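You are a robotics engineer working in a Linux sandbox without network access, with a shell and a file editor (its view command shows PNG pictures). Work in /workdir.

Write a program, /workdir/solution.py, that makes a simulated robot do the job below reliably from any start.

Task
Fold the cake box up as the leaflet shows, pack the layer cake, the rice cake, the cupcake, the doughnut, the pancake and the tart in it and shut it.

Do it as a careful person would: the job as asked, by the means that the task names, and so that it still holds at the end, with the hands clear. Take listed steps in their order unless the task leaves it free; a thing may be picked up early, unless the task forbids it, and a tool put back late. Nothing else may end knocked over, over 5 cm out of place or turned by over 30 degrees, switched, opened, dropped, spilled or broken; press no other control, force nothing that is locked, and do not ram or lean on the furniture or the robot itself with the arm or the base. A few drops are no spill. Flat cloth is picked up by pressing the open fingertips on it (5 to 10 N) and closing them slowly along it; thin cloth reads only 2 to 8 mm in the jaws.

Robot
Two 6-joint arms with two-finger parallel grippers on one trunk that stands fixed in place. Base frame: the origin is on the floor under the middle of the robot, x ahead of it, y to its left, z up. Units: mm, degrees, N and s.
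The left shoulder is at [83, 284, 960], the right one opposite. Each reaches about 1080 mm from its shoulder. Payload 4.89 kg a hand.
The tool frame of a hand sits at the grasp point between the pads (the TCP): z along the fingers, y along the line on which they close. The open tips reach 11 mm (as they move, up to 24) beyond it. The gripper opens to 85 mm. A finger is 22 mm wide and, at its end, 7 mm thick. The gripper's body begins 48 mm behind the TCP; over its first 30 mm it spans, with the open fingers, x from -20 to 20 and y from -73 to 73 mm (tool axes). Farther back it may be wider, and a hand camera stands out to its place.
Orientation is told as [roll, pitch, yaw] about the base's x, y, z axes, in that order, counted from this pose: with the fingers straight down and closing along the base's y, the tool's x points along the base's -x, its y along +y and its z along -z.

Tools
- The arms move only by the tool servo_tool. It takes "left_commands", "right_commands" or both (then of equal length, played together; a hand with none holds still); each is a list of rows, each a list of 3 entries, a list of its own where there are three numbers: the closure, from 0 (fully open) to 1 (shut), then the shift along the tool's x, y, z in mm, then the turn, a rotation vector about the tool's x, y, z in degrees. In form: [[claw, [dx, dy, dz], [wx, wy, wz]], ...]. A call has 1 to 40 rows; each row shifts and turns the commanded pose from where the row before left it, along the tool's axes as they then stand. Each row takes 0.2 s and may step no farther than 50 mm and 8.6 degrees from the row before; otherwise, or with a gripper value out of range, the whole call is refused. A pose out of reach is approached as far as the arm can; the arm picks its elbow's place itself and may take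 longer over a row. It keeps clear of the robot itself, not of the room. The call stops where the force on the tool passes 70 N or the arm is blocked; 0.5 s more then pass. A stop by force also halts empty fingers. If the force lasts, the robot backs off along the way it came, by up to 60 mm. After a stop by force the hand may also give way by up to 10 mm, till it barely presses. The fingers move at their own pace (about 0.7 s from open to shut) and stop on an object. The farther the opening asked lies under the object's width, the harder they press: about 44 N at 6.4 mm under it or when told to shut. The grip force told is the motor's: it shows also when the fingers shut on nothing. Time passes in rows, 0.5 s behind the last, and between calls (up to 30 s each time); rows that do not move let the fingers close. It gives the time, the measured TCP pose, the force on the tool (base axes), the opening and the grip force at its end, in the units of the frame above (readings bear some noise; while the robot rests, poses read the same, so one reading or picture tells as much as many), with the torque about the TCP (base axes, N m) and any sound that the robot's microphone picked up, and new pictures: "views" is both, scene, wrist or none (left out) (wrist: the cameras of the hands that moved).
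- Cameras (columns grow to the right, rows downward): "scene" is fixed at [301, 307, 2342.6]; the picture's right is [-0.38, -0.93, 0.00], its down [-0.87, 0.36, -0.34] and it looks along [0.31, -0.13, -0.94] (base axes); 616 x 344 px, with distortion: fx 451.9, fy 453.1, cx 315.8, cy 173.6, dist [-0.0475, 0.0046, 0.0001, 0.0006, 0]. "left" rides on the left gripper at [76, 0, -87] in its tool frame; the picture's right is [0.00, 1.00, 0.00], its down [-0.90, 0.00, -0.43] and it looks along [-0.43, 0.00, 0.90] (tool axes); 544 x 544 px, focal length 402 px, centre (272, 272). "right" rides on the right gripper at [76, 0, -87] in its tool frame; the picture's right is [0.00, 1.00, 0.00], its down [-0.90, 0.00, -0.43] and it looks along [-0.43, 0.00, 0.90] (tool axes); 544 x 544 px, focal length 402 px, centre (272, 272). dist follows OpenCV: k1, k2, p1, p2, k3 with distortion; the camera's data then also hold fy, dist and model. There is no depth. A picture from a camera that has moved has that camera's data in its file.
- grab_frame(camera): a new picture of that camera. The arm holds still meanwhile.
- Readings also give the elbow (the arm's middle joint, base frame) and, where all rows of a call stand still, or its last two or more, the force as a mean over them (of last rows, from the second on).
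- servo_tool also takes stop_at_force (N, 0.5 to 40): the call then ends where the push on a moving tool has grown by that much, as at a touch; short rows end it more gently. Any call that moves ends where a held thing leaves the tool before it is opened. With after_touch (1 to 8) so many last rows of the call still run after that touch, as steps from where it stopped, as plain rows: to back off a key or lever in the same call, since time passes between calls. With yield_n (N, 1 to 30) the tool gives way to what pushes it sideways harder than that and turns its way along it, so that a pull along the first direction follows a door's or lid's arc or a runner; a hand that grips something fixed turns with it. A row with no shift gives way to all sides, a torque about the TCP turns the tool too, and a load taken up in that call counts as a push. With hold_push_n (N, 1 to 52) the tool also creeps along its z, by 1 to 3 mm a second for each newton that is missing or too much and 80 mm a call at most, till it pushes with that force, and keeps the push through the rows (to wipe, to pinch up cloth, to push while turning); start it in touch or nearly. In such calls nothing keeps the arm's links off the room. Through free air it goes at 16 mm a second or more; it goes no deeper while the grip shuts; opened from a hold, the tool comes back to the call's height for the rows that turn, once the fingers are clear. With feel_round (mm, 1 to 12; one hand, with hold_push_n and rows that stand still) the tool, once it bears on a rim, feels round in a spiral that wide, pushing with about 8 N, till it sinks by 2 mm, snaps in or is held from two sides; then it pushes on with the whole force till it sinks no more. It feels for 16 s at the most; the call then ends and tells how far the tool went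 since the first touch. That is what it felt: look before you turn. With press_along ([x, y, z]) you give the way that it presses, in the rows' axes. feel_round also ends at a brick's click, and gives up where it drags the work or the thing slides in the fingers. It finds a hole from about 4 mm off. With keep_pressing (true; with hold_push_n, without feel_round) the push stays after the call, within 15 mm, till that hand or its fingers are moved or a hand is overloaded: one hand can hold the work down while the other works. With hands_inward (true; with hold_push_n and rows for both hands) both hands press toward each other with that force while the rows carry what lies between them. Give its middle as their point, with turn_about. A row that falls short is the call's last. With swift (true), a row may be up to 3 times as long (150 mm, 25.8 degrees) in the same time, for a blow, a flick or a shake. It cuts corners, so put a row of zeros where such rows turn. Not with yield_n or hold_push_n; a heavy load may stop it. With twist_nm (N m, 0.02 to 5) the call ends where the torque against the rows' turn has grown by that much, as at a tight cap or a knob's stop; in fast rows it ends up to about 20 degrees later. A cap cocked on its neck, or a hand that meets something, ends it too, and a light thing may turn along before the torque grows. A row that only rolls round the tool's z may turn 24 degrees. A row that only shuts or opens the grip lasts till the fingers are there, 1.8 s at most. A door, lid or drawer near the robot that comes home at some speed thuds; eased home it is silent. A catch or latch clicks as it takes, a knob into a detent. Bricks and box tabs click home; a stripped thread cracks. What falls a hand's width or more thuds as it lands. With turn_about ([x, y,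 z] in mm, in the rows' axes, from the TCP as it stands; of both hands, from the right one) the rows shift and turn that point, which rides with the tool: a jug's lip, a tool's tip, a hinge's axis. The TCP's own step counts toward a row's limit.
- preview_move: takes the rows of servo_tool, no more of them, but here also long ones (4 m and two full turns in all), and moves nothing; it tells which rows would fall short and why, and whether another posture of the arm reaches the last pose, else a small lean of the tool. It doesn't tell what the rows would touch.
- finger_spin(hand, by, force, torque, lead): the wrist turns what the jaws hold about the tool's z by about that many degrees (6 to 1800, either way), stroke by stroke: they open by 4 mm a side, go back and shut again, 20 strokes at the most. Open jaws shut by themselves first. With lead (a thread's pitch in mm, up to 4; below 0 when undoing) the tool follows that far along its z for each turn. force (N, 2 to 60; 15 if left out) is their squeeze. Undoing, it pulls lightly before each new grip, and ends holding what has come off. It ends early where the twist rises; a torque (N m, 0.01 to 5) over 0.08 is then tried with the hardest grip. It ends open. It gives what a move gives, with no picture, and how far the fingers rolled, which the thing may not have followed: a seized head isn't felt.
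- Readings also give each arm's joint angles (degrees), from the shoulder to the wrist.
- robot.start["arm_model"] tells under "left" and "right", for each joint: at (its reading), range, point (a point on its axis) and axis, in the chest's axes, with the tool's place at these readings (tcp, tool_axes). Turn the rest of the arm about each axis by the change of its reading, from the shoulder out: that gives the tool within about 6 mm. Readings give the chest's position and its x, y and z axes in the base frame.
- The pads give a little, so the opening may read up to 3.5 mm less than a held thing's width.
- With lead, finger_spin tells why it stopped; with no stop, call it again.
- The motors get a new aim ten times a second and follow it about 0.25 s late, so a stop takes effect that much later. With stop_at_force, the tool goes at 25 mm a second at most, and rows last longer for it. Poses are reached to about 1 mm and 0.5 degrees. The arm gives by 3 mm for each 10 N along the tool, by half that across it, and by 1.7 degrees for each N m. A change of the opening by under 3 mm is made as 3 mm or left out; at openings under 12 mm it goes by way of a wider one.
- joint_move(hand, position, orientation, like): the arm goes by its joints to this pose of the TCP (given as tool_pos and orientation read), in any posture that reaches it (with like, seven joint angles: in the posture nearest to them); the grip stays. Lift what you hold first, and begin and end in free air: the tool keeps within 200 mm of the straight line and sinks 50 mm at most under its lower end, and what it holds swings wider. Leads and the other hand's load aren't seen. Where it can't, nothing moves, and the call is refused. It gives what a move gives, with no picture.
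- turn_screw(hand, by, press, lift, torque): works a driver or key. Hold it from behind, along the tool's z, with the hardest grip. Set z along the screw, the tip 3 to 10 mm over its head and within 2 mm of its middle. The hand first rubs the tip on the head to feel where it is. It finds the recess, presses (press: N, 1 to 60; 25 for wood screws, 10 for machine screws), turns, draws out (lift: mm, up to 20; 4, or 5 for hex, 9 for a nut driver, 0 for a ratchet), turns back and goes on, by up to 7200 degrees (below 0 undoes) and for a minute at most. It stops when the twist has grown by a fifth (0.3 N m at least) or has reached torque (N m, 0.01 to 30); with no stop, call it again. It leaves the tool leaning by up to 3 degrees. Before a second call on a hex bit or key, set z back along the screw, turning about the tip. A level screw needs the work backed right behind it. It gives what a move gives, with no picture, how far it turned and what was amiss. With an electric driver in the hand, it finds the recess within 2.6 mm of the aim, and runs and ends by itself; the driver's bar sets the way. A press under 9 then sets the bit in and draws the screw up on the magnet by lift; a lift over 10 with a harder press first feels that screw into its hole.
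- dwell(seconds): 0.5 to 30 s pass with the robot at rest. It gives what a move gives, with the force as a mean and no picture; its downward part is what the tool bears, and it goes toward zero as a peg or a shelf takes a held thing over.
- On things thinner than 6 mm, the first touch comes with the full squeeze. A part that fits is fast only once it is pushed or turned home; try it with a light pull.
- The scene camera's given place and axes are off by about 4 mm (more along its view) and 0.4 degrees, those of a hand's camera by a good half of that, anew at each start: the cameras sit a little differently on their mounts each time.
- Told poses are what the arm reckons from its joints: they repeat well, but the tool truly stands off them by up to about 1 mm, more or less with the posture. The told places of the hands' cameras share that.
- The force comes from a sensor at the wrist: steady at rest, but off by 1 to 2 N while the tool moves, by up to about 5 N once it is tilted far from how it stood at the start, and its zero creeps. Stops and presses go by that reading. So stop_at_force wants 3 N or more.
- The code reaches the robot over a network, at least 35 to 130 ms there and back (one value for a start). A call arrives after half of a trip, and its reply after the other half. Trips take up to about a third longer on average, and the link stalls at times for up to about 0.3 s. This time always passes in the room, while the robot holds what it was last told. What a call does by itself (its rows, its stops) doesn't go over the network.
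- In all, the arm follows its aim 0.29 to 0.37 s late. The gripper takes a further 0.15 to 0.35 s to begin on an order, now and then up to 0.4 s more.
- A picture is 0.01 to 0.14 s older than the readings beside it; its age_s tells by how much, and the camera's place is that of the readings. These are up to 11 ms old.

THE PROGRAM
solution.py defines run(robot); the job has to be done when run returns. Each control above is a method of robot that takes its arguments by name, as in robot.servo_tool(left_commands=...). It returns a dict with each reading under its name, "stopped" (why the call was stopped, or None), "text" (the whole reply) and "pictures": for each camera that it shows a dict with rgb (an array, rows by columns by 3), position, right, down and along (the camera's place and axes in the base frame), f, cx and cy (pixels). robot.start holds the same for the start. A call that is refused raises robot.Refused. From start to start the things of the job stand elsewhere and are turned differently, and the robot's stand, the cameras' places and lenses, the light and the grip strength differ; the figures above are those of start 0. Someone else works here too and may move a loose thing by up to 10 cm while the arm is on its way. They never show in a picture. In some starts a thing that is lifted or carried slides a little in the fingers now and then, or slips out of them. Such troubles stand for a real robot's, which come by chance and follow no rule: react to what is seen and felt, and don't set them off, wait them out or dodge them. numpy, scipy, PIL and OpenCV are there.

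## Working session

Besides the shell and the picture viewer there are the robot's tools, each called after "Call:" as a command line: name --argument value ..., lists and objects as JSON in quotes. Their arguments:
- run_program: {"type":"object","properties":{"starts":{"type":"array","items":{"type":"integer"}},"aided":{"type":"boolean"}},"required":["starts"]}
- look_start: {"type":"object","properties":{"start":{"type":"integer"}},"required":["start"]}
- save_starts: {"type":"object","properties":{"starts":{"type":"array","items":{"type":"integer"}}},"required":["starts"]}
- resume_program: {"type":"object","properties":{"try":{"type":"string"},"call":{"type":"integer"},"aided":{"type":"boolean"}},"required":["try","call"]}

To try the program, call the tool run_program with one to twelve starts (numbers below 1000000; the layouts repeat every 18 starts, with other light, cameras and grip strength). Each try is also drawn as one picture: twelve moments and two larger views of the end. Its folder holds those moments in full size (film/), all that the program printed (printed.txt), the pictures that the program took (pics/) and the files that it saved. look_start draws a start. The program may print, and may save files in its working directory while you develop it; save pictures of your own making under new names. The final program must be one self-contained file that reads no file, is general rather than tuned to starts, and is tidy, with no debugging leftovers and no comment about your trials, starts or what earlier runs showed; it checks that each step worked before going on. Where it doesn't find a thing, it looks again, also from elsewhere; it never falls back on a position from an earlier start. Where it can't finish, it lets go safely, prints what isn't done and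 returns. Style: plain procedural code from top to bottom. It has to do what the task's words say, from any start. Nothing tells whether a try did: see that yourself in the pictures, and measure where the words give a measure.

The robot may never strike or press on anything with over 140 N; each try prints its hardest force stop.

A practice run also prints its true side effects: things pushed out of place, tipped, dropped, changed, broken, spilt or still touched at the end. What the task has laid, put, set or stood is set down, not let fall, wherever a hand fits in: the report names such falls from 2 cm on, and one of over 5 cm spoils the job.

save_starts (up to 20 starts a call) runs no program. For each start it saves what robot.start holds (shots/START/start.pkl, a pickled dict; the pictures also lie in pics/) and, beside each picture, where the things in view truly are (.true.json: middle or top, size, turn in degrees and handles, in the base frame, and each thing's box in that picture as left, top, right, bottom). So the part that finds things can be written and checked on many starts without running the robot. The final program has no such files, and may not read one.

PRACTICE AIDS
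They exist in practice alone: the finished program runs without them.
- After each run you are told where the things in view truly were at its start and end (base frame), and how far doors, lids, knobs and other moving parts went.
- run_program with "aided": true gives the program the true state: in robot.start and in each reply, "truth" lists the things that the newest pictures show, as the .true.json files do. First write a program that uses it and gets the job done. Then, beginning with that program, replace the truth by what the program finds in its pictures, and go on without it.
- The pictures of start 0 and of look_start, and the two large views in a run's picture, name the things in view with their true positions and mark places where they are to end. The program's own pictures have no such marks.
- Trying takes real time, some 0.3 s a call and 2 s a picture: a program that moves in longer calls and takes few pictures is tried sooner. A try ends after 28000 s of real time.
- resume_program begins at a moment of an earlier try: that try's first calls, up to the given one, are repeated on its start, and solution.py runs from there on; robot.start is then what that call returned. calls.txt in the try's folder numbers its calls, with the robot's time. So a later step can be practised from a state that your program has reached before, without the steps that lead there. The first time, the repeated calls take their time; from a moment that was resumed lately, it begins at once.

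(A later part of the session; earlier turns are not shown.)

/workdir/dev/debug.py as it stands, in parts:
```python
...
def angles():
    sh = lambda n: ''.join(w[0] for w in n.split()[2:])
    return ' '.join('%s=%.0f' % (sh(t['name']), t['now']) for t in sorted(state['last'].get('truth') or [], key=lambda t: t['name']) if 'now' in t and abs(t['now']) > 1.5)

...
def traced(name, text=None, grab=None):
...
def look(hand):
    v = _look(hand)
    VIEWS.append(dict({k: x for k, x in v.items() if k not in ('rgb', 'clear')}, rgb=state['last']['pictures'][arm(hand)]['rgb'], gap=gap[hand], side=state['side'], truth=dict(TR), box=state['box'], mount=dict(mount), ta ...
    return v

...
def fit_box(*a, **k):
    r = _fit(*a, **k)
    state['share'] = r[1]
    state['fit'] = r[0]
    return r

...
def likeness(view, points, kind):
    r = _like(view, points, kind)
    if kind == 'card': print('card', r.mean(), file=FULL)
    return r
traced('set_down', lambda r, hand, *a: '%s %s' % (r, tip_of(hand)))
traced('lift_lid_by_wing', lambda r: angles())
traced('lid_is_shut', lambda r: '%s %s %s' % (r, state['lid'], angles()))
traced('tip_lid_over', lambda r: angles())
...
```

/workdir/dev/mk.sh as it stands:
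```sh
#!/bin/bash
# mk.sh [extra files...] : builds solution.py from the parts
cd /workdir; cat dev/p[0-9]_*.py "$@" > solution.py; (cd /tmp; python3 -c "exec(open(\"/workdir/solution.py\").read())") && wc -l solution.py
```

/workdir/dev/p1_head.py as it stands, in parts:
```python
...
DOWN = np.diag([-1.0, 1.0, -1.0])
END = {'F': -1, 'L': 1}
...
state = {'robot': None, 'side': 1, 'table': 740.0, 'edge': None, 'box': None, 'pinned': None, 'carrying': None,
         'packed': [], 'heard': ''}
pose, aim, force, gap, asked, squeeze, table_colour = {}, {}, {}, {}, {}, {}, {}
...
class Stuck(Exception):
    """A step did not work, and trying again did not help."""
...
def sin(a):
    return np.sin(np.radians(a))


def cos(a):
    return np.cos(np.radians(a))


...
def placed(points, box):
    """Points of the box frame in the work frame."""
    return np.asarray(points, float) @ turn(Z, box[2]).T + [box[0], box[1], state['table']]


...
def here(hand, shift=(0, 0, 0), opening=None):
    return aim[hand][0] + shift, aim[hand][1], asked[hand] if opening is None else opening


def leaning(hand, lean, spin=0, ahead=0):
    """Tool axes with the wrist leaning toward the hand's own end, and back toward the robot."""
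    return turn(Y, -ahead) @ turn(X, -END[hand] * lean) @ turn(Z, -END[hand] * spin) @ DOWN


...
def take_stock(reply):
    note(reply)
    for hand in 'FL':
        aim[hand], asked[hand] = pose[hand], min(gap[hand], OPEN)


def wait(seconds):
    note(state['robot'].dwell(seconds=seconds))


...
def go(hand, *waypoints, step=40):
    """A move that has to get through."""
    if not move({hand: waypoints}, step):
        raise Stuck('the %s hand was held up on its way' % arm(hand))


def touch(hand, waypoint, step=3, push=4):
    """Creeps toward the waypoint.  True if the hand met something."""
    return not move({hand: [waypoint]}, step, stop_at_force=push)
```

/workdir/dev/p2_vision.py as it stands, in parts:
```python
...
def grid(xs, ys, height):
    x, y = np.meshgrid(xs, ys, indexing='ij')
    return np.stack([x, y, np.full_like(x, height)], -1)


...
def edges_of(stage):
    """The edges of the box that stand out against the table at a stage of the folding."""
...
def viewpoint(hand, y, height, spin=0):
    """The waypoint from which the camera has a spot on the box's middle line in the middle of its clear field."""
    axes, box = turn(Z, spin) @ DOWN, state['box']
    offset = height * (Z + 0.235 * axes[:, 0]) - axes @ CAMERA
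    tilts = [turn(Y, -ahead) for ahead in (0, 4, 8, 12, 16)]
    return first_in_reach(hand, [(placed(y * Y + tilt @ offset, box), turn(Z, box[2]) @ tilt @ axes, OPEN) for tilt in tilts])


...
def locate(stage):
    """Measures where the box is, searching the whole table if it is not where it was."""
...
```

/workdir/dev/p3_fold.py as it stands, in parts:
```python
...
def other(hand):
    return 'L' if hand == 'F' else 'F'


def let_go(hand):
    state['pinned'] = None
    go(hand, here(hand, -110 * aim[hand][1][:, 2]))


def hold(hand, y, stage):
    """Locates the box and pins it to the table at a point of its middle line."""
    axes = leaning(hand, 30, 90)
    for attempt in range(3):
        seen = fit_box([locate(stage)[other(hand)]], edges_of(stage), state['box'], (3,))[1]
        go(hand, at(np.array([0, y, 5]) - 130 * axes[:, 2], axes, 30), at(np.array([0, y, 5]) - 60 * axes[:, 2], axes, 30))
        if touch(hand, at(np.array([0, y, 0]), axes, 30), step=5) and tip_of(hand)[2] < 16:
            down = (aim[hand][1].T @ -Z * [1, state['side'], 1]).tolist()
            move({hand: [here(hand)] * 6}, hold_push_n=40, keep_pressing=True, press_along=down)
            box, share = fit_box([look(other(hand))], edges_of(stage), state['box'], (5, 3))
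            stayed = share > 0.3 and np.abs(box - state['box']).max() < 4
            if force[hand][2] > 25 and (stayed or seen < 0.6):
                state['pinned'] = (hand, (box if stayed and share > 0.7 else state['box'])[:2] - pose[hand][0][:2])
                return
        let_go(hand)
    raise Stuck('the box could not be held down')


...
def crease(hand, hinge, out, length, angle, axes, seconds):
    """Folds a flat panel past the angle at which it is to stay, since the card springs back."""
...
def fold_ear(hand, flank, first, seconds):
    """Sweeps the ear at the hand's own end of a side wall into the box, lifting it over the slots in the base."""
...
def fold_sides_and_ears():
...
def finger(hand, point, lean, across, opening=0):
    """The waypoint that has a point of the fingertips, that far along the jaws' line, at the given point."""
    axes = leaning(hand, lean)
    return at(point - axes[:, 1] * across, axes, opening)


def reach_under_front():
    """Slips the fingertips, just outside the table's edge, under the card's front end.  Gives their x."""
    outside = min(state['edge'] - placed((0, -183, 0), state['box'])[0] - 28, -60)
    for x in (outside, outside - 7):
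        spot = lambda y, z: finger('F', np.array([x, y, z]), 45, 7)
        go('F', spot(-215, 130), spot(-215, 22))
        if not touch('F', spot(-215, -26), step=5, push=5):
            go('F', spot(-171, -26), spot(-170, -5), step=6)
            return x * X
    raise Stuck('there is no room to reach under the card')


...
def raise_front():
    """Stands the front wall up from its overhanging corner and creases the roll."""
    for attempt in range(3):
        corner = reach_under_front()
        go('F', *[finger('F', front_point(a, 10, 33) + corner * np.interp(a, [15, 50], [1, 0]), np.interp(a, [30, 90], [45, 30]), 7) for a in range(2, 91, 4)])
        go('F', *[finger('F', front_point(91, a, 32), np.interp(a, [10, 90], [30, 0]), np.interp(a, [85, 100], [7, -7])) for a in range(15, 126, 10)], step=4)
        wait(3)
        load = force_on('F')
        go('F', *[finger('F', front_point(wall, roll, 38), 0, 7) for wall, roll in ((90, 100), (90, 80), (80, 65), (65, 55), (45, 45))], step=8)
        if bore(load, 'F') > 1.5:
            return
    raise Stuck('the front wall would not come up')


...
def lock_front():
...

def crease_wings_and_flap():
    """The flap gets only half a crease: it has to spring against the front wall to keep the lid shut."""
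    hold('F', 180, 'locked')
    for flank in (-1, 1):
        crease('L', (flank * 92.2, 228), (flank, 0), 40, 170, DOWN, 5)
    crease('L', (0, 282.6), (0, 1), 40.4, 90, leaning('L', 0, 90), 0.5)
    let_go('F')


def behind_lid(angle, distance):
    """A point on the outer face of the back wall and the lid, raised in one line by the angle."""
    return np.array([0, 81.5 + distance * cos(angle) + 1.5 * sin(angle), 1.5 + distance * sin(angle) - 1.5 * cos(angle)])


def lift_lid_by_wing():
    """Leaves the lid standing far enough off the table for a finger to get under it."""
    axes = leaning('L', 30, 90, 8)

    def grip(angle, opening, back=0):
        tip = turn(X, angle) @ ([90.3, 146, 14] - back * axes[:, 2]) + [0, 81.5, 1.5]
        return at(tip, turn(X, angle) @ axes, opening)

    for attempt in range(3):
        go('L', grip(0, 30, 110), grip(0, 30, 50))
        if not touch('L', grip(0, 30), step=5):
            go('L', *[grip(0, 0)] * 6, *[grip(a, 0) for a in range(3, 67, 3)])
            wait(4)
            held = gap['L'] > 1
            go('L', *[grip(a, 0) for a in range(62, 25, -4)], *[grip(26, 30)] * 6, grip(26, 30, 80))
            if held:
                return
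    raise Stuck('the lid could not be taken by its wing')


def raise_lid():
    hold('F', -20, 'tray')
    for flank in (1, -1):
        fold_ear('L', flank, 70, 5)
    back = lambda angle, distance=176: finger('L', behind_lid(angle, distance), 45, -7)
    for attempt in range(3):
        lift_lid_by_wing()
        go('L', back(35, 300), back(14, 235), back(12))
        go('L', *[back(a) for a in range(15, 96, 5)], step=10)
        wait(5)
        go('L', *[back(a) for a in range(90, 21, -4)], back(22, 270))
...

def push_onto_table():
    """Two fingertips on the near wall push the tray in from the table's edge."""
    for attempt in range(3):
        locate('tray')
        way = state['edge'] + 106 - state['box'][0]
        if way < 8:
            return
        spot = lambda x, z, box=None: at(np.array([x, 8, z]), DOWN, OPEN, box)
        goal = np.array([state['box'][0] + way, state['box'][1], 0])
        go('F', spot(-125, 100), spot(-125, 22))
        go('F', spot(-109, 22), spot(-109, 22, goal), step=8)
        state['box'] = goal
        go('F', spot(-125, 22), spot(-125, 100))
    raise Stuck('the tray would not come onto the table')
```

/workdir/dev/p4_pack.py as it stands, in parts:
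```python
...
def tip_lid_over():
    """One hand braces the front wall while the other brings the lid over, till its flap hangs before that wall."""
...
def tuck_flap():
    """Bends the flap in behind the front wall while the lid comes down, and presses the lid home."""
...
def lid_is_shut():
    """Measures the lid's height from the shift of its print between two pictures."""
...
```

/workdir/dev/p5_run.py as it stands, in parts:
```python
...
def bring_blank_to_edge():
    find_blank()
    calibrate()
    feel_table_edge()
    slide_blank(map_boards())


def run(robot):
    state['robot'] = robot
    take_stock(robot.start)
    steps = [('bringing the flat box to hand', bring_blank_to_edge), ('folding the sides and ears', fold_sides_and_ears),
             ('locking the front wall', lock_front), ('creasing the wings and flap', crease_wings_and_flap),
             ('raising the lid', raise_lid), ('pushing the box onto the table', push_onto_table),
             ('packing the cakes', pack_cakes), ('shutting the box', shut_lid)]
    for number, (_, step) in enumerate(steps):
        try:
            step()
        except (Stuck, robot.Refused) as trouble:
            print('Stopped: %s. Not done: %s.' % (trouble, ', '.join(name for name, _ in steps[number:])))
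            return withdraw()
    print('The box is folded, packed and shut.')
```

View /tmp/a.png

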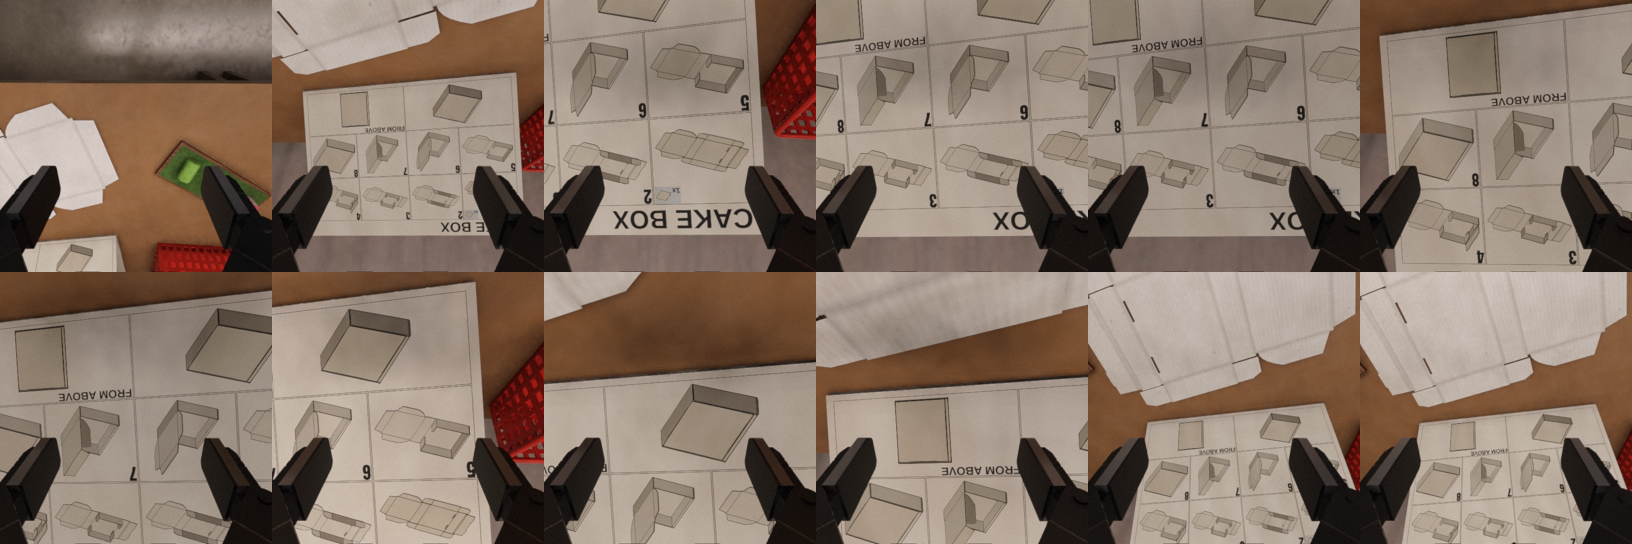

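```bash
cd /workdir && python3 - <<'EOF'
def sub(path, a, b):
    s=open(path).read(); assert s.count(a)==1, (path, a, s.count(a)); open(path,'w').write(s.replace(a,b))
P='dev/p3_fold.py'
s=open(P).read()
a=s.index("def crease_wings_and_flap():"); b=s.index("def push_onto_table():")
s=s[:a]+'''def behind_lid(angle, distance):
    """A point on the outer face of the back wall and the lid, raised in one line by the angle."""
    return np.array([0, 81.5 + distance * cos(angle) + 1.5 * sin(angle), 1.5 + distance * sin(angle) - 1.5 * cos(angle)])


def raise_lid():
    """Stands the back wall and the lid up from the flap's overhanging corner.  They spring half way back."""
    hold('F', -20, 'locked')
    for flank in (1, -1):
        fold_ear('L', flank, 70, 5)
    for attempt in range(3):
        corner = reach_under('L', 323)
        back = lambda angle, distance=223: finger('L', behind_lid(angle, distance) + corner * np.interp(angle, [10, 40], [1, 0]), 45, -7)
        go('L', *[back(a) for a in range(1, 100, 2)], step=10)
        wait(5)
        go('L', *[back(a) for a in range(96, 23, -4)], back(24, 290))
        go('L', here('L', 130 * Z), *[viewpoint('L', 380, 390)] * 2)
        flap = placed(grid(np.arange(-20, 60.0), np.arange(305, 318.0), 3), state['box'])
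        if likeness(look('L'), flap, 'card').mean() < 0.3:
            return let_go('F')
    raise Stuck('the lid would not come up')


def crease_wings_and_flap():
    """The lid is leant back on the table for this.  The flap gets only half a crease: it has to
    spring against the front wall to keep the lid shut."""
    hold('F', 180, 'tray', 'lid')
    for flank in (-1, 1):
        crease('L', (flank * 92.2, 228), (flank, 0), 40, 170, DOWN, 5)
    crease('L', (0, 282.6), (0, 1), 40.4, 90, leaning('L', 0, 90), 0.5)
    go('L', here('L', 100 * Y), viewpoint('L', 330, 390))
    let_go('F')


'''+s[b:]
open(P,'w').write(s)
sub(P,'''def reach_under_front():
    """Slips the fingertips, just outside the table's edge, under the card's front end.  Gives their x."""
    outside = min(state['edge'] - placed((0, -183, 0), state['box'])[0] - 28, -60)
    for x in (outside, outside - 7):
        spot = lambda y, z: finger('F', np.array([x, y, z]), 45, 7)
        go('F', spot(-215, 130), spot(-215, 22))
        if not touch('F', spot(-215, -26), step=5, push=5):
            go('F', spot(-171, -26), spot(-170, -5), step=6)
            return x * X
''','''def reach_under(hand, end):
    """Slips the fingertips, just outside the table's edge, under the hand's end of the card.  Gives their x."""
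    outside = min(state['edge'] - placed((0, end, 0), state['box'])[0] - 28, -60)
    for x in (outside, outside - 7):
        spot = lambda beyond, z: finger(hand, np.array([x, end + END[hand] * beyond, z]), 45, -END[hand] * 7)
        go(hand, spot(32, 130), spot(32, 22))
        if not touch(hand, spot(32, -26), step=5, push=5):
            go(hand, spot(-12, -26), spot(-13, -5), step=6)
            return x * X
''')
sub(P,"corner = reach_under_front()","corner = reach_under('F', -183)")
sub(P,'''    go(hand, here(hand, -110 * aim[hand][1][:, 2]))
''','''    go(hand, here(hand, -110 * aim[hand][1][:, 2]), step=10)
''')
sub(P,'''def hold(hand, y, stage):
    """Locates the box and pins it to the table at a point of its middle line."""
    axes = leaning(hand, 30, 90)
    for attempt in range(3):
        seen = fit_box([locate(stage)[other(hand)]], edges_of(stage), state['box'], (3,))[1]
''','''def hold(hand, y, stage, then=None):
    """Locates the box and pins it to the table at a point of its middle line, where it is then to show those edges."""
    axes, edges = leaning(hand, 30, 90), edges_of(then or stage)
    for attempt in range(3):
        view = locate(stage)[other(hand)]
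        seen = 1 if then else fit_box([view], edges, state['box'], (3,))[1]
''')
sub(P,'''fit_box([look(other(hand))], edges_of(stage), state['box'], (5, 3))
            stayed = share > 0.3 and np.abs(box - state['box']).max() < 4
''','''fit_box([look(other(hand))], edges, state['box'], (5, 3))
            stayed = share > 0.3 and np.abs(box - state['box']).max() < (7 if share > 0.7 else 4)
''')
sub('dev/p5_run.py',"""('creasing the wings and flap', crease_wings_and_flap),
             ('raising the lid', raise_lid), ('pushing""","""('raising the lid', raise_lid),
             ('folding the wings and flap', crease_wings_and_flap), ('pushing""")
sub('dev/debug.py',"traced('lift_lid_by_wing', lambda r: angles())\n","")
EOF
grep -n "locked\|'lid'" dev/p[1-5]*.py; cat runs/054_start8/states.txt runs/054_start23/states.txt | grep lock_front | cut -c1-400
cat > dev/res.py <<'EOF'

def resumed(robot):
    state['robot'] = robot
    take_stock(robot.start)
    bring_blank_to_edge(); fold_sides_and_ears(); lock_front(); raise_lid(); crease_wings_and_flap(); push_onto_table()
    locate('tray'); tip_lid_over(); tuck_flap(); wait(3); print(lid_is_shut())
EOF
dev/mk.sh dev/debug.py dev/res.py
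```

```text
dev/p2_vision.py:110:    half = {'flat': OUTLINE, 'walled': [(0, -183), (96, -183), (98, 80)] + lid, 'lid': tray + lid, 'locked': tray + lid,
dev/p2_vision.py:144:    parts = {'walled': [front, lid], 'lid': [lid], 'locked': [lid, rim[2]], 'tray': rim}[stage]
dev/p3_fold.py:305:        hold('L', 25, 'lid' if attempt else 'walled')
dev/p3_fold.py:329:    hold('F', -20, 'locked')
dev/p3_fold.py:348:    hold('F', 180, 'tray', 'lid')
dev/p4_pack.py:115:    """Takes the cake to its place, or back if that is blocked.  True if it was set down in the box."""
dev/p4_pack.py:221:    state['lid'] = (height, match(height))
STATE after lock_front call 126 t 296.9 {'side': -1, 'edge': 699.6, 'box': [748.0, -66.6, -1.4], 'mount': {'left': [1.62, -2.25, 1.11, 0.02, 0.09, 0.1], 'right': [0.34, 0.56, 0.82, -0.31, 0.03, -0.12]}, 'table': {'left': [119.0, 77.0, 46.0], 'right': [129.0, 89.0, 57.0]}}
STATE after lock_front call 129 t 291.9 {'side': 1, 'edge': 600.1, 'box': [648.5, -58.9, -0.3], 'mount': {'left': [-0.75, 0.69, -1.33, -0.18, 0.03, -0.27], 'right': [1.57, 4.18, 1.87, 0.46, 0.12, -0.22]}, 'table': {'left': [147.0, 103.0, 67.0], 'right': [126.0, 87.0, 55.0]}}
1199 solution.py
```

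Call:
run_program --starts '[11,14,2]' --aided true

```text
start 11: the program ran to its end; ended at 578 s after 242 calls; force stops 0; side effects: none; picture: runs/055_start11/film.png
truly, at the start (base frame, mm): cake box middle [819.0, -74.0, 741.0], turned 5.0 degrees; layer cake middle [748.0, 389.0, 765.0], turned -114.0 degrees; cake box inside top [819.0, -72.0, 743.0], turned 5.0 degrees; rice cake middle [804.0, -566.0, 765.0], turned 22.0 degrees; cupcake middle [819.0, 342.0, 767.0], turned -126.0 degrees; doughnut middle [786.0, -483.0, 760.0], turned 10.0 degrees; pancake middle [889.0, 294.0, 761.0], turned -111.0 degrees; tart middle [768.0, -400.0, 761.0], turned 25.0 degrees; cake box left lid wing middle [692.0, 126.0, 741.0], turned to 0.0 degrees (shut 90.0, open 0.0); cake box lid flap middle [794.0, 227.0, 741.0], turned to 0.0 degrees (shut 90.0, open 0.0); cake box lid middle [802.0, 132.0, 741.0], turned to 0.0 degrees (shut 90.0, open 0.0); cake box left back ear middle [690.0, 21.0, 741.0], turned to 0.0 degrees (shut 90.0, open 0.0); cake box left front ear middle [708.0, -191.0, 741.0], turned to -0.0 degrees (shut 90.0, open 0.0); leaf board middle [819.0, 342.0, 745.0], turned -121.0 degrees; cake box inner wall middle [832.0, -233.0, 741.0], turned to 0.0 degrees (shut 90.0, open 0.0); cake box wall top middle [830.0, -207.0, 741.0], turned to -0.0 degrees (shut 90.0, open 0.0)
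truly, at the end (base frame, mm): cake box middle [710.0, -80.0, 741.0], turned -6.0 degrees; layer cake middle [748.0, 389.0, 765.0], turned -114.0 degrees; cake box inside top [710.0, -79.0, 743.0], turned -6.0 degrees; rice cake middle [804.0, -566.0, 765.0], turned 22.0 degrees; cupcake middle [819.0, 342.0, 767.0], turned -126.0 degrees; doughnut middle [786.0, -483.0, 760.0], turned 10.0 degrees; pancake middle [890.0, 295.0, 761.0], turned -111.0 degrees; tart middle [768.0, -400.0, 761.0], turned 25.0 degrees; cake box lid middle [710.0, -73.0, 786.0], turned to 94.7 degrees (shut 90.0, open 0.0); cake box back wall middle [718.0, 2.0, 766.0], turned to 87.6 degrees (shut 90.0, open 0.0); cake box wall top middle [702.0, -158.0, 789.0], turned to 94.7 degrees (shut 90.0, open 0.0); cake box left back ear middle [648.0, 5.0, 765.0], turned to 89.4 degrees (shut 90.0, open 0.0); cake box right back ear middle [786.0, -9.0, 765.0], turned to 89.4 degrees (shut 90.0, open 0.0); cake box left lid wing middle [621.0, -67.0, 768.0], turned to 97.9 degrees (shut 90.0, open 0.0); cake box right lid wing middle [799.0, -84.0, 768.0], turned to 99.6 degrees (shut 90.0, open 0.0); cake box left side middle [614.0, -71.0, 766.0], turned to 90.2 degrees (shut 90.0, open 0.0)
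truly, parts that move: cake box left lid wing turns from 90 (shut) to 0 (open) degrees: 0 at the start, 0 to 167.3 on the way, 97.9 at the end; cake box lid flap turns from 90 (shut) to 0 (open) degrees: 0 at the start, -3.9 to 104.6 on the way, 84.9 at the end; cake box lid turns from 90 (shut) to 0 (open) degrees: 0 at the start, 0 to 94.7 on the way, 94.7 at the end; cake box left back ear turns from 90 (shut) to 0 (open) degrees: 0 at the start, -42.2 to 159.2 on the way, 89.4 at the end; cake box left front ear turns from 90 (shut) to 0 (open) degrees: -0 at the start, -42.2 to 159.9 on the way, 89.6 at the end; cake box inner wall turns from 90 (shut) to 0 (open) degrees: 0 at the start, 0 to 109.6 on the way, 84.5 at the end; cake box wall top turns from 90 (shut) to 0 (open) degrees: -0 at the start, -0 to 98.2 on the way, 94.7 at the end; cake box left side turns from 90 (shut) to 0 (open) degrees: 0 at the start, 0 to 150 on the way, 90.2 at the end
True

start 14: the program ran to its end; ended at 496 s after 204 calls; force stops 0; side effects: none; picture: runs/055_start14/film.png
truly, at the start (base frame, mm): cake box middle [818.0, 131.0, 741.0], turned 170.0 degrees; layer cake middle [751.0, 419.0, 765.0], turned -31.0 degrees; cake box inside top [818.0, 129.0, 743.0], turned 170.0 degrees; rice cake middle [829.0, -448.0, 765.0], turned -17.0 degrees; cupcake middle [807.0, 483.0, 767.0], turned -43.0 degrees; doughnut middle [867.0, -372.0, 760.0], turned -29.0 degrees; pancake middle [862.0, 548.0, 761.0], turned -28.0 degrees; tart middle [905.0, -295.0, 761.0], turned -14.0 degrees; cake box right front ear middle [718.0, 257.0, 741.0], turned to -0.0 degrees (shut 90.0, open 0.0); cake box inner wall middle [845.0, 288.0, 741.0],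 turned to 0.0 degrees (shut 90.0, open 0.0); leaf board middle [807.0, 483.0, 745.0], turned -38.0 degrees; cake box wall top middle [841.0, 262.0, 741.0], turned to -0.0 degrees (shut 90.0, open 0.0); cake box front wall middle [836.0, 235.0, 741.0], turned to -0.0 degrees (shut 90.0, open 0.0); cake box right side middle [699.0, 151.0, 741.0], turned to 0.0 degrees (shut 90.0, open 0.0); cake box right back ear middle [682.0, 47.0, 741.0], turned to 0.0 degrees (shut 90.0, open 0.0); cake box left front ear middle [955.0, 216.0, 741.0], turned to -0.0 degrees (shut 90.0, open 0.0)
truly, at the end (base frame, mm): cake box middle [655.0, 59.0, 789.0], turned -176.0 degrees; layer cake middle [751.0, 419.0, 765.0], turned -31.0 degrees; cake box inside top [656.0, 57.0, 789.0], turned -176.0 degrees; rice cake middle [829.0, -448.0, 765.0], turned -17.0 degrees; cupcake middle [807.0, 483.0, 767.0], turned -43.0 degrees; doughnut middle [867.0, -372.0, 760.0], turned -29.0 degrees; pancake middle [862.0, 548.0, 761.0], turned -28.0 degrees; tart middle [905.0, -295.0, 761.0], turned -14.0 degrees; cake box wall top middle [653.0, 96.0, 873.0], turned to 94.4 degrees (shut 90.0, open 0.0); cake box front wall middle [652.0, 112.0, 855.0], turned to 89.4 degrees (shut 90.0, open 0.0); cake box inner wall middle [652.0, 106.0, 851.0], turned to 84.7 degrees (shut 90.0, open 0.0); cake box right side middle [560.0, 39.0, 808.0], turned to 89.8 degrees (shut 90.0, open 0.0); cake box left side middle [753.0, 51.0, 808.0], turned to 89.8 degrees (shut 90.0, open 0.0); cake box right lid wing middle [579.0, -141.0, 760.0], turned to 99.1 degrees (shut 90.0, open 0.0); cake box lid flap middle [673.0, -221.0, 756.0], turned to 48.5 degrees (shut 90.0, open 0.0); cake box right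 back ear middle [591.0, -21.0, 764.0], turned to 94.2 degrees (shut 90.0, open 0.0)
truly, parts that move: cake box right front ear turns from 90 (shut) to 0 (open) degrees: -0 at the start, -29.7 to 157.5 on the way, 89.6 at the end; cake box inner wall turns from 90 (shut) to 0 (open) degrees: 0 at the start, 0 to 109.2 on the way, 84.7 at the end; cake box wall top turns from 90 (shut) to 0 (open) degrees: -0 at the start, -0 to 98.2 on the way, 94.4 at the end; cake box front wall turns from 90 (shut) to 0 (open) degrees: -0 at the start, -0 to 90.5 on the way, 89.4 at the end; cake box right side turns from 90 (shut) to 0 (open) degrees: 0 at the start, -0.3 to 147.1 on the way, 89.8 at the end; cake box right back ear turns from 90 (shut) to 0 (open) degrees: 0 at the start, -29.6 to 159.9 on the way, 94.2 at the end; cake box left front ear turns from 90 (shut) to 0 (open) degrees: -0 at the start, -27.9 to 154.8 on the way, 89.6 at the end; cake box right lid wing turns from 90 (shut) to 0 (open) degrees: 0 at the start, -0.1 to 168.7 on the way, 99.1 at the end
STUCK the box was not found ['push_onto_table', 'locate'] fw=89 iw=85 lfe=90 ls=90 rfe=90 rlw=99 rs=90 wt=94 [-41.8 -50.3 402.4] [-43.3 211.1 401.8]

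start 2: the program ran to its end; ended at 557 s after 229 calls; force stops 0; side effects: none; picture: runs/055_start2/film.png
truly, at the start (base frame, mm): cake box middle [838.0, 115.0, 741.0], turned 154.0 degrees; layer cake middle [810.0, 428.0, 765.0], turned -34.0 degrees; cake box inside top [837.0, 114.0, 743.0], turned 154.0 degrees; rice cake middle [746.0, -427.0, 765.0], turned -20.0 degrees; cupcake middle [868.0, 490.0, 767.0], turned -46.0 degrees; doughnut middle [788.0, -353.0, 760.0], turned -32.0 degrees; pancake middle [927.0, 552.0, 761.0], turned -31.0 degrees; tart middle [829.0, -278.0, 761.0], turned -17.0 degrees; cake box lid flap middle [706.0, -157.0, 741.0], turned to 0.0 degrees (shut 90.0, open 0.0); cake box right front ear middle [777.0, 264.0, 741.0], turned to -0.0 degrees (shut 90.0, open 0.0); cake box right lid wing middle [647.0, -25.0, 741.0], turned to 0.0 degrees (shut 90.0, open 0.0); cake box lid middle [748.0, -70.0, 741.0], turned to 0.0 degrees (shut 90.0, open 0.0); leaf board middle [788.0, -353.0, 745.0], turned -27.0 degrees; leaf board middle [868.0, 490.0, 745.0], turned -41.0 degrees; cake box right side middle [729.0, 168.0, 741.0], turned to 0.0 degrees (shut 90.0, open 0.0); cake box left lid wing middle [846.0, -122.0, 741.0], turned to 0.0 degrees (shut 90.0, open 0.0)
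truly, at the end (base frame, mm): cake box middle [755.0, 121.0, 741.0], turned 173.0 degrees; layer cake middle [810.0, 428.0, 765.0], turned -34.0 degrees; cake box inside top [755.0, 119.0, 743.0], turned 173.0 degrees; rice cake middle [746.0, -427.0, 765.0], turned -20.0 degrees; cupcake middle [868.0, 490.0, 767.0], turned -46.0 degrees; doughnut middle [788.0, -353.0, 760.0], turned -32.0 degrees; pancake middle [927.0, 552.0, 761.0], turned -31.0 degrees; tart middle [829.0, -278.0, 761.0], turned -17.0 degrees; cake box lid middle [754.0, 114.0, 787.0], turned to 94.6 degrees (shut 90.0, open 0.0); cake box back wall middle [745.0, 39.0, 766.0], turned to 87.6 degrees (shut 90.0, open 0.0); cake box wall top middle [765.0, 199.0, 789.0], turned to 93.7 degrees (shut 90.0, open 0.0); cake box right lid wing middle [666.0, 127.0, 768.0], turned to 98.8 degrees (shut 90.0, open 0.0); cake box left lid wing middle [843.0, 105.0, 768.0], turned to 99.6 degrees (shut 90.0, open 0.0); cake box right side middle [660.0, 133.0, 766.0], turned to 89.9 degrees (shut 90.0, open 0.0); cake box left side middle [851.0, 109.0, 766.0], turned to 89.7 degrees (shut 90.0, open 0.0); cake box lid flap middle [764.0, 191.0, 764.0], turned to 85.1 degrees (shut 90.0, open 0.0)
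truly, parts that move: cake box lid flap turns from 90 (shut) to 0 (open) degrees: 0 at the start, 0 to 104.3 on the way, 85.1 at the end; cake box right front ear turns from 90 (shut) to 0 (open) degrees: -0 at the start, -32.4 to 159.6 on the way, 89.6 at the end; cake box right lid wing turns from 90 (shut) to 0 (open) degrees: 0 at the start, -0.6 to 168.4 on the way, 98.8 at the end; cake box lid turns from 90 (shut) to 0 (open) degrees: 0 at the start, -1.1 to 94.6 on the way, 94.6 at the end; cake box right side turns from 90 (shut) to 0 (open) degrees: 0 at the start, -0.7 to 147.7 on the way, 89.9 at the end; cake box left lid wing turns from 90 (shut) to 0 (open) degrees: 0 at the start, 0 to 169.9 on the way, 99.6 at the end; cake box right back ear turns from 90 (shut) to 0 (open) degrees: 0 at the start, -32.3 to 161.1 on the way, 89.8 at the end; cake box back wall turns from 90 (shut) to 0 (open) degrees: -0 at the start, -0 to 90.7 on the way, 87.6 at the end
True
```

```bash
cd /workdir; ls; ls dev; wc -l dev/p*.py; diff -r dev good054 | head -300
```

```text
dev
good054
old
pics
runs
shots
solution.py
start0
base.py
data.py
debug.py
exp_grip.py
exp_grip2.py
exp_grip3.py
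geom.py
handrect.py
lay.py
lg.sh
lib.py
mk.sh
p1_head.py
p2_vision.py
p3_fold.py
p4_pack.py
p5_run.py
rect.py
res.py
run1.py
steps.py
t_blank.py
t_cake.py
t_cake2.py
t_col.py
t_edge.py
t_out.py
t_reach.py
t_set.py
t_show.py
views.py
  210 dev/p1_head.py
  223 dev/p2_vision.py
  369 dev/p3_fold.py
  233 dev/p4_pack.py
   36 dev/p5_run.py
 1071 total
Only in dev: base.py
Only in dev: data.py
Only in dev: debug.py
Only in dev: exp_grip.py
Only in dev: exp_grip2.py
Only in dev: exp_grip3.py
Only in dev: geom.py
Only in dev: handrect.py
Only in dev: lay.py
Only in dev: lg.sh
Only in dev: lib.py
Only in dev: mk.sh
diff -r dev/p3_fold.py good054/p3_fold.py
104c104
<     go(hand, here(hand, -110 * aim[hand][1][:, 2]), step=10)
---
>     go(hand, here(hand, -110 * aim[hand][1][:, 2]))
107,109c107,109
< def hold(hand, y, stage, then=None):
<     """Locates the box and pins it to the table at a point of its middle line, where it is then to show those edges."""
<     axes, edges = leaning(hand, 30, 90), edges_of(then or stage)
---
> def hold(hand, y, stage):
>     """Locates the box and pins it to the table at a point of its middle line."""
>     axes = leaning(hand, 30, 90)
111,112c111
<         view = locate(stage)[other(hand)]
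<         seen = 1 if then else fit_box([view], edges, state['box'], (3,))[1]
---
>         seen = fit_box([locate(stage)[other(hand)]], edges_of(stage), state['box'], (3,))[1]
117,118c116,117
<             box, share = fit_box([look(other(hand))], edges, state['box'], (5, 3))
<             stayed = share > 0.3 and np.abs(box - state['box']).max() < (7 if share > 0.7 else 4)
---
>             box, share = fit_box([look(other(hand))], edges_of(stage), state['box'], (5, 3))
>             stayed = share > 0.3 and np.abs(box - state['box']).max() < 4
222,224c221,223
< def reach_under(hand, end):
<     """Slips the fingertips, just outside the table's edge, under the hand's end of the card.  Gives their x."""
<     outside = min(state['edge'] - placed((0, end, 0), state['box'])[0] - 28, -60)
---
> def reach_under_front():
>     """Slips the fingertips, just outside the table's edge, under the card's front end.  Gives their x."""
>     outside = min(state['edge'] - placed((0, -183, 0), state['box'])[0] - 28, -60)
226,229c225,228
<         spot = lambda beyond, z: finger(hand, np.array([x, end + END[hand] * beyond, z]), 45, -END[hand] * 7)
<         go(hand, spot(32, 130), spot(32, 22))
<         if not touch(hand, spot(32, -26), step=5, push=5):
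<             go(hand, spot(-12, -26), spot(-13, -5), step=6)
---
>         spot = lambda y, z: finger('F', np.array([x, y, z]), 45, 7)
>         go('F', spot(-215, 130), spot(-215, 22))
>         if not touch('F', spot(-215, -26), step=5, push=5):
>             go('F', spot(-171, -26), spot(-170, -5), step=6)
252c251
<         corner = reach_under('F', -183)
---
>         corner = reach_under_front()
321a321,329
> def crease_wings_and_flap():
>     """The flap gets only half a crease: it has to spring against the front wall to keep the lid shut."""
>     hold('F', 180, 'locked')
>     for flank in (-1, 1):
>         crease('L', (flank * 92.2, 228), (flank, 0), 40, 170, DOWN, 5)
>     crease('L', (0, 282.6), (0, 1), 40.4, 90, leaning('L', 0, 90), 0.5)
>     let_go('F')
> 
> 
326a335,354
> def lift_lid_by_wing():
>     """Leaves the lid standing far enough off the table for a finger to get under it."""
>     axes = leaning('L', 30, 90, 8)
> 
>     def grip(angle, opening, back=0):
>         tip = turn(X, angle) @ ([90.3, 146, 14] - back * axes[:, 2]) + [0, 81.5, 1.5]
>         return at(tip, turn(X, angle) @ axes, opening)
> 
>     for attempt in range(3):
>         go('L', grip(0, 30, 110), grip(0, 30, 50))
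>         if not touch('L', grip(0, 30), step=5):
>             go('L', *[grip(0, 0)] * 6, *[grip(a, 0) for a in range(3, 67, 3)])
>             wait(4)
>             held = gap['L'] > 1
>             go('L', *[grip(a, 0) for a in range(62, 25, -4)], *[grip(26, 30)] * 6, grip(26, 30, 80))
>             if held:
>                 return
>     raise Stuck('the lid could not be taken by its wing')
> 
> 
328,329c356
<     """Stands the back wall and the lid up from the flap's overhanging corner.  They spring half way back."""
<     hold('F', -20, 'locked')
---
>     hold('F', -20, 'tray')
331a359
>     back = lambda angle, distance=176: finger('L', behind_lid(angle, distance), 45, -7)
333,335c361,363
<         corner = reach_under('L', 323)
<         back = lambda angle, distance=223: finger('L', behind_lid(angle, distance) + corner * np.interp(angle, [10, 40], [1, 0]), 45, -7)
<         go('L', *[back(a) for a in range(1, 100, 2)], step=10)
---
>         lift_lid_by_wing()
>         go('L', back(35, 300), back(14, 235), back(12))
>         go('L', *[back(a) for a in range(15, 96, 5)], step=10)
337,340c365,368
<         go('L', *[back(a) for a in range(96, 23, -4)], back(24, 290))
<         go('L', here('L', 130 * Z), *[viewpoint('L', 380, 390)] * 2)
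<         flap = placed(grid(np.arange(-20, 60.0), np.arange(305, 318.0), 3), state['box'])
<         if likeness(look('L'), flap, 'card').mean() < 0.3:
---
>         go('L', *[back(a) for a in range(90, 21, -4)], back(22, 270))
>         go('L', here('L', 130 * Z), *[viewpoint('L', 340, 390)] * 2)
>         lid_end = placed(grid(np.arange(-20, 60.0), np.arange(268, 280.0), 3), state['box'])
>         if likeness(look('L'), lid_end, 'card').mean() < 0.3:
343,353d370
< 
< 
< def crease_wings_and_flap():
<     """The lid is leant back on the table for this.  The flap gets only half a crease: it has to
<     spring against the front wall to keep the lid shut."""
<     hold('F', 180, 'tray', 'lid')
<     for flank in (-1, 1):
<         crease('L', (flank * 92.2, 228), (flank, 0), 40, 170, DOWN, 5)
<     crease('L', (0, 282.6), (0, 1), 40.4, 90, leaning('L', 0, 90), 0.5)
<     go('L', here('L', 100 * Y), viewpoint('L', 330, 390))
<     let_go('F')
diff -r dev/p5_run.py good054/p5_run.py
27,28c27,28
<              ('locking the front wall', lock_front), ('raising the lid', raise_lid),
<              ('folding the wings and flap', crease_wings_and_flap), ('pushing the box onto the table', push_onto_table),
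---
>              ('locking the front wall', lock_front), ('creasing the wings and flap', crease_wings_and_flap),
>              ('raising the lid', raise_lid), ('pushing the box onto the table', push_onto_table),
Only in dev: rect.py
Only in dev: res.py
Only in dev: run1.py
Only in dev: steps.py
Only in dev: t_blank.py
Only in dev: t_cake.py
Only in dev: t_cake2.py
Only in dev: t_col.py
Only in dev: t_edge.py
Only in dev: t_out.py
Only in dev: t_reach.py
Only in dev: t_set.py
Only in dev: t_show.py
Only in dev: views.py
```

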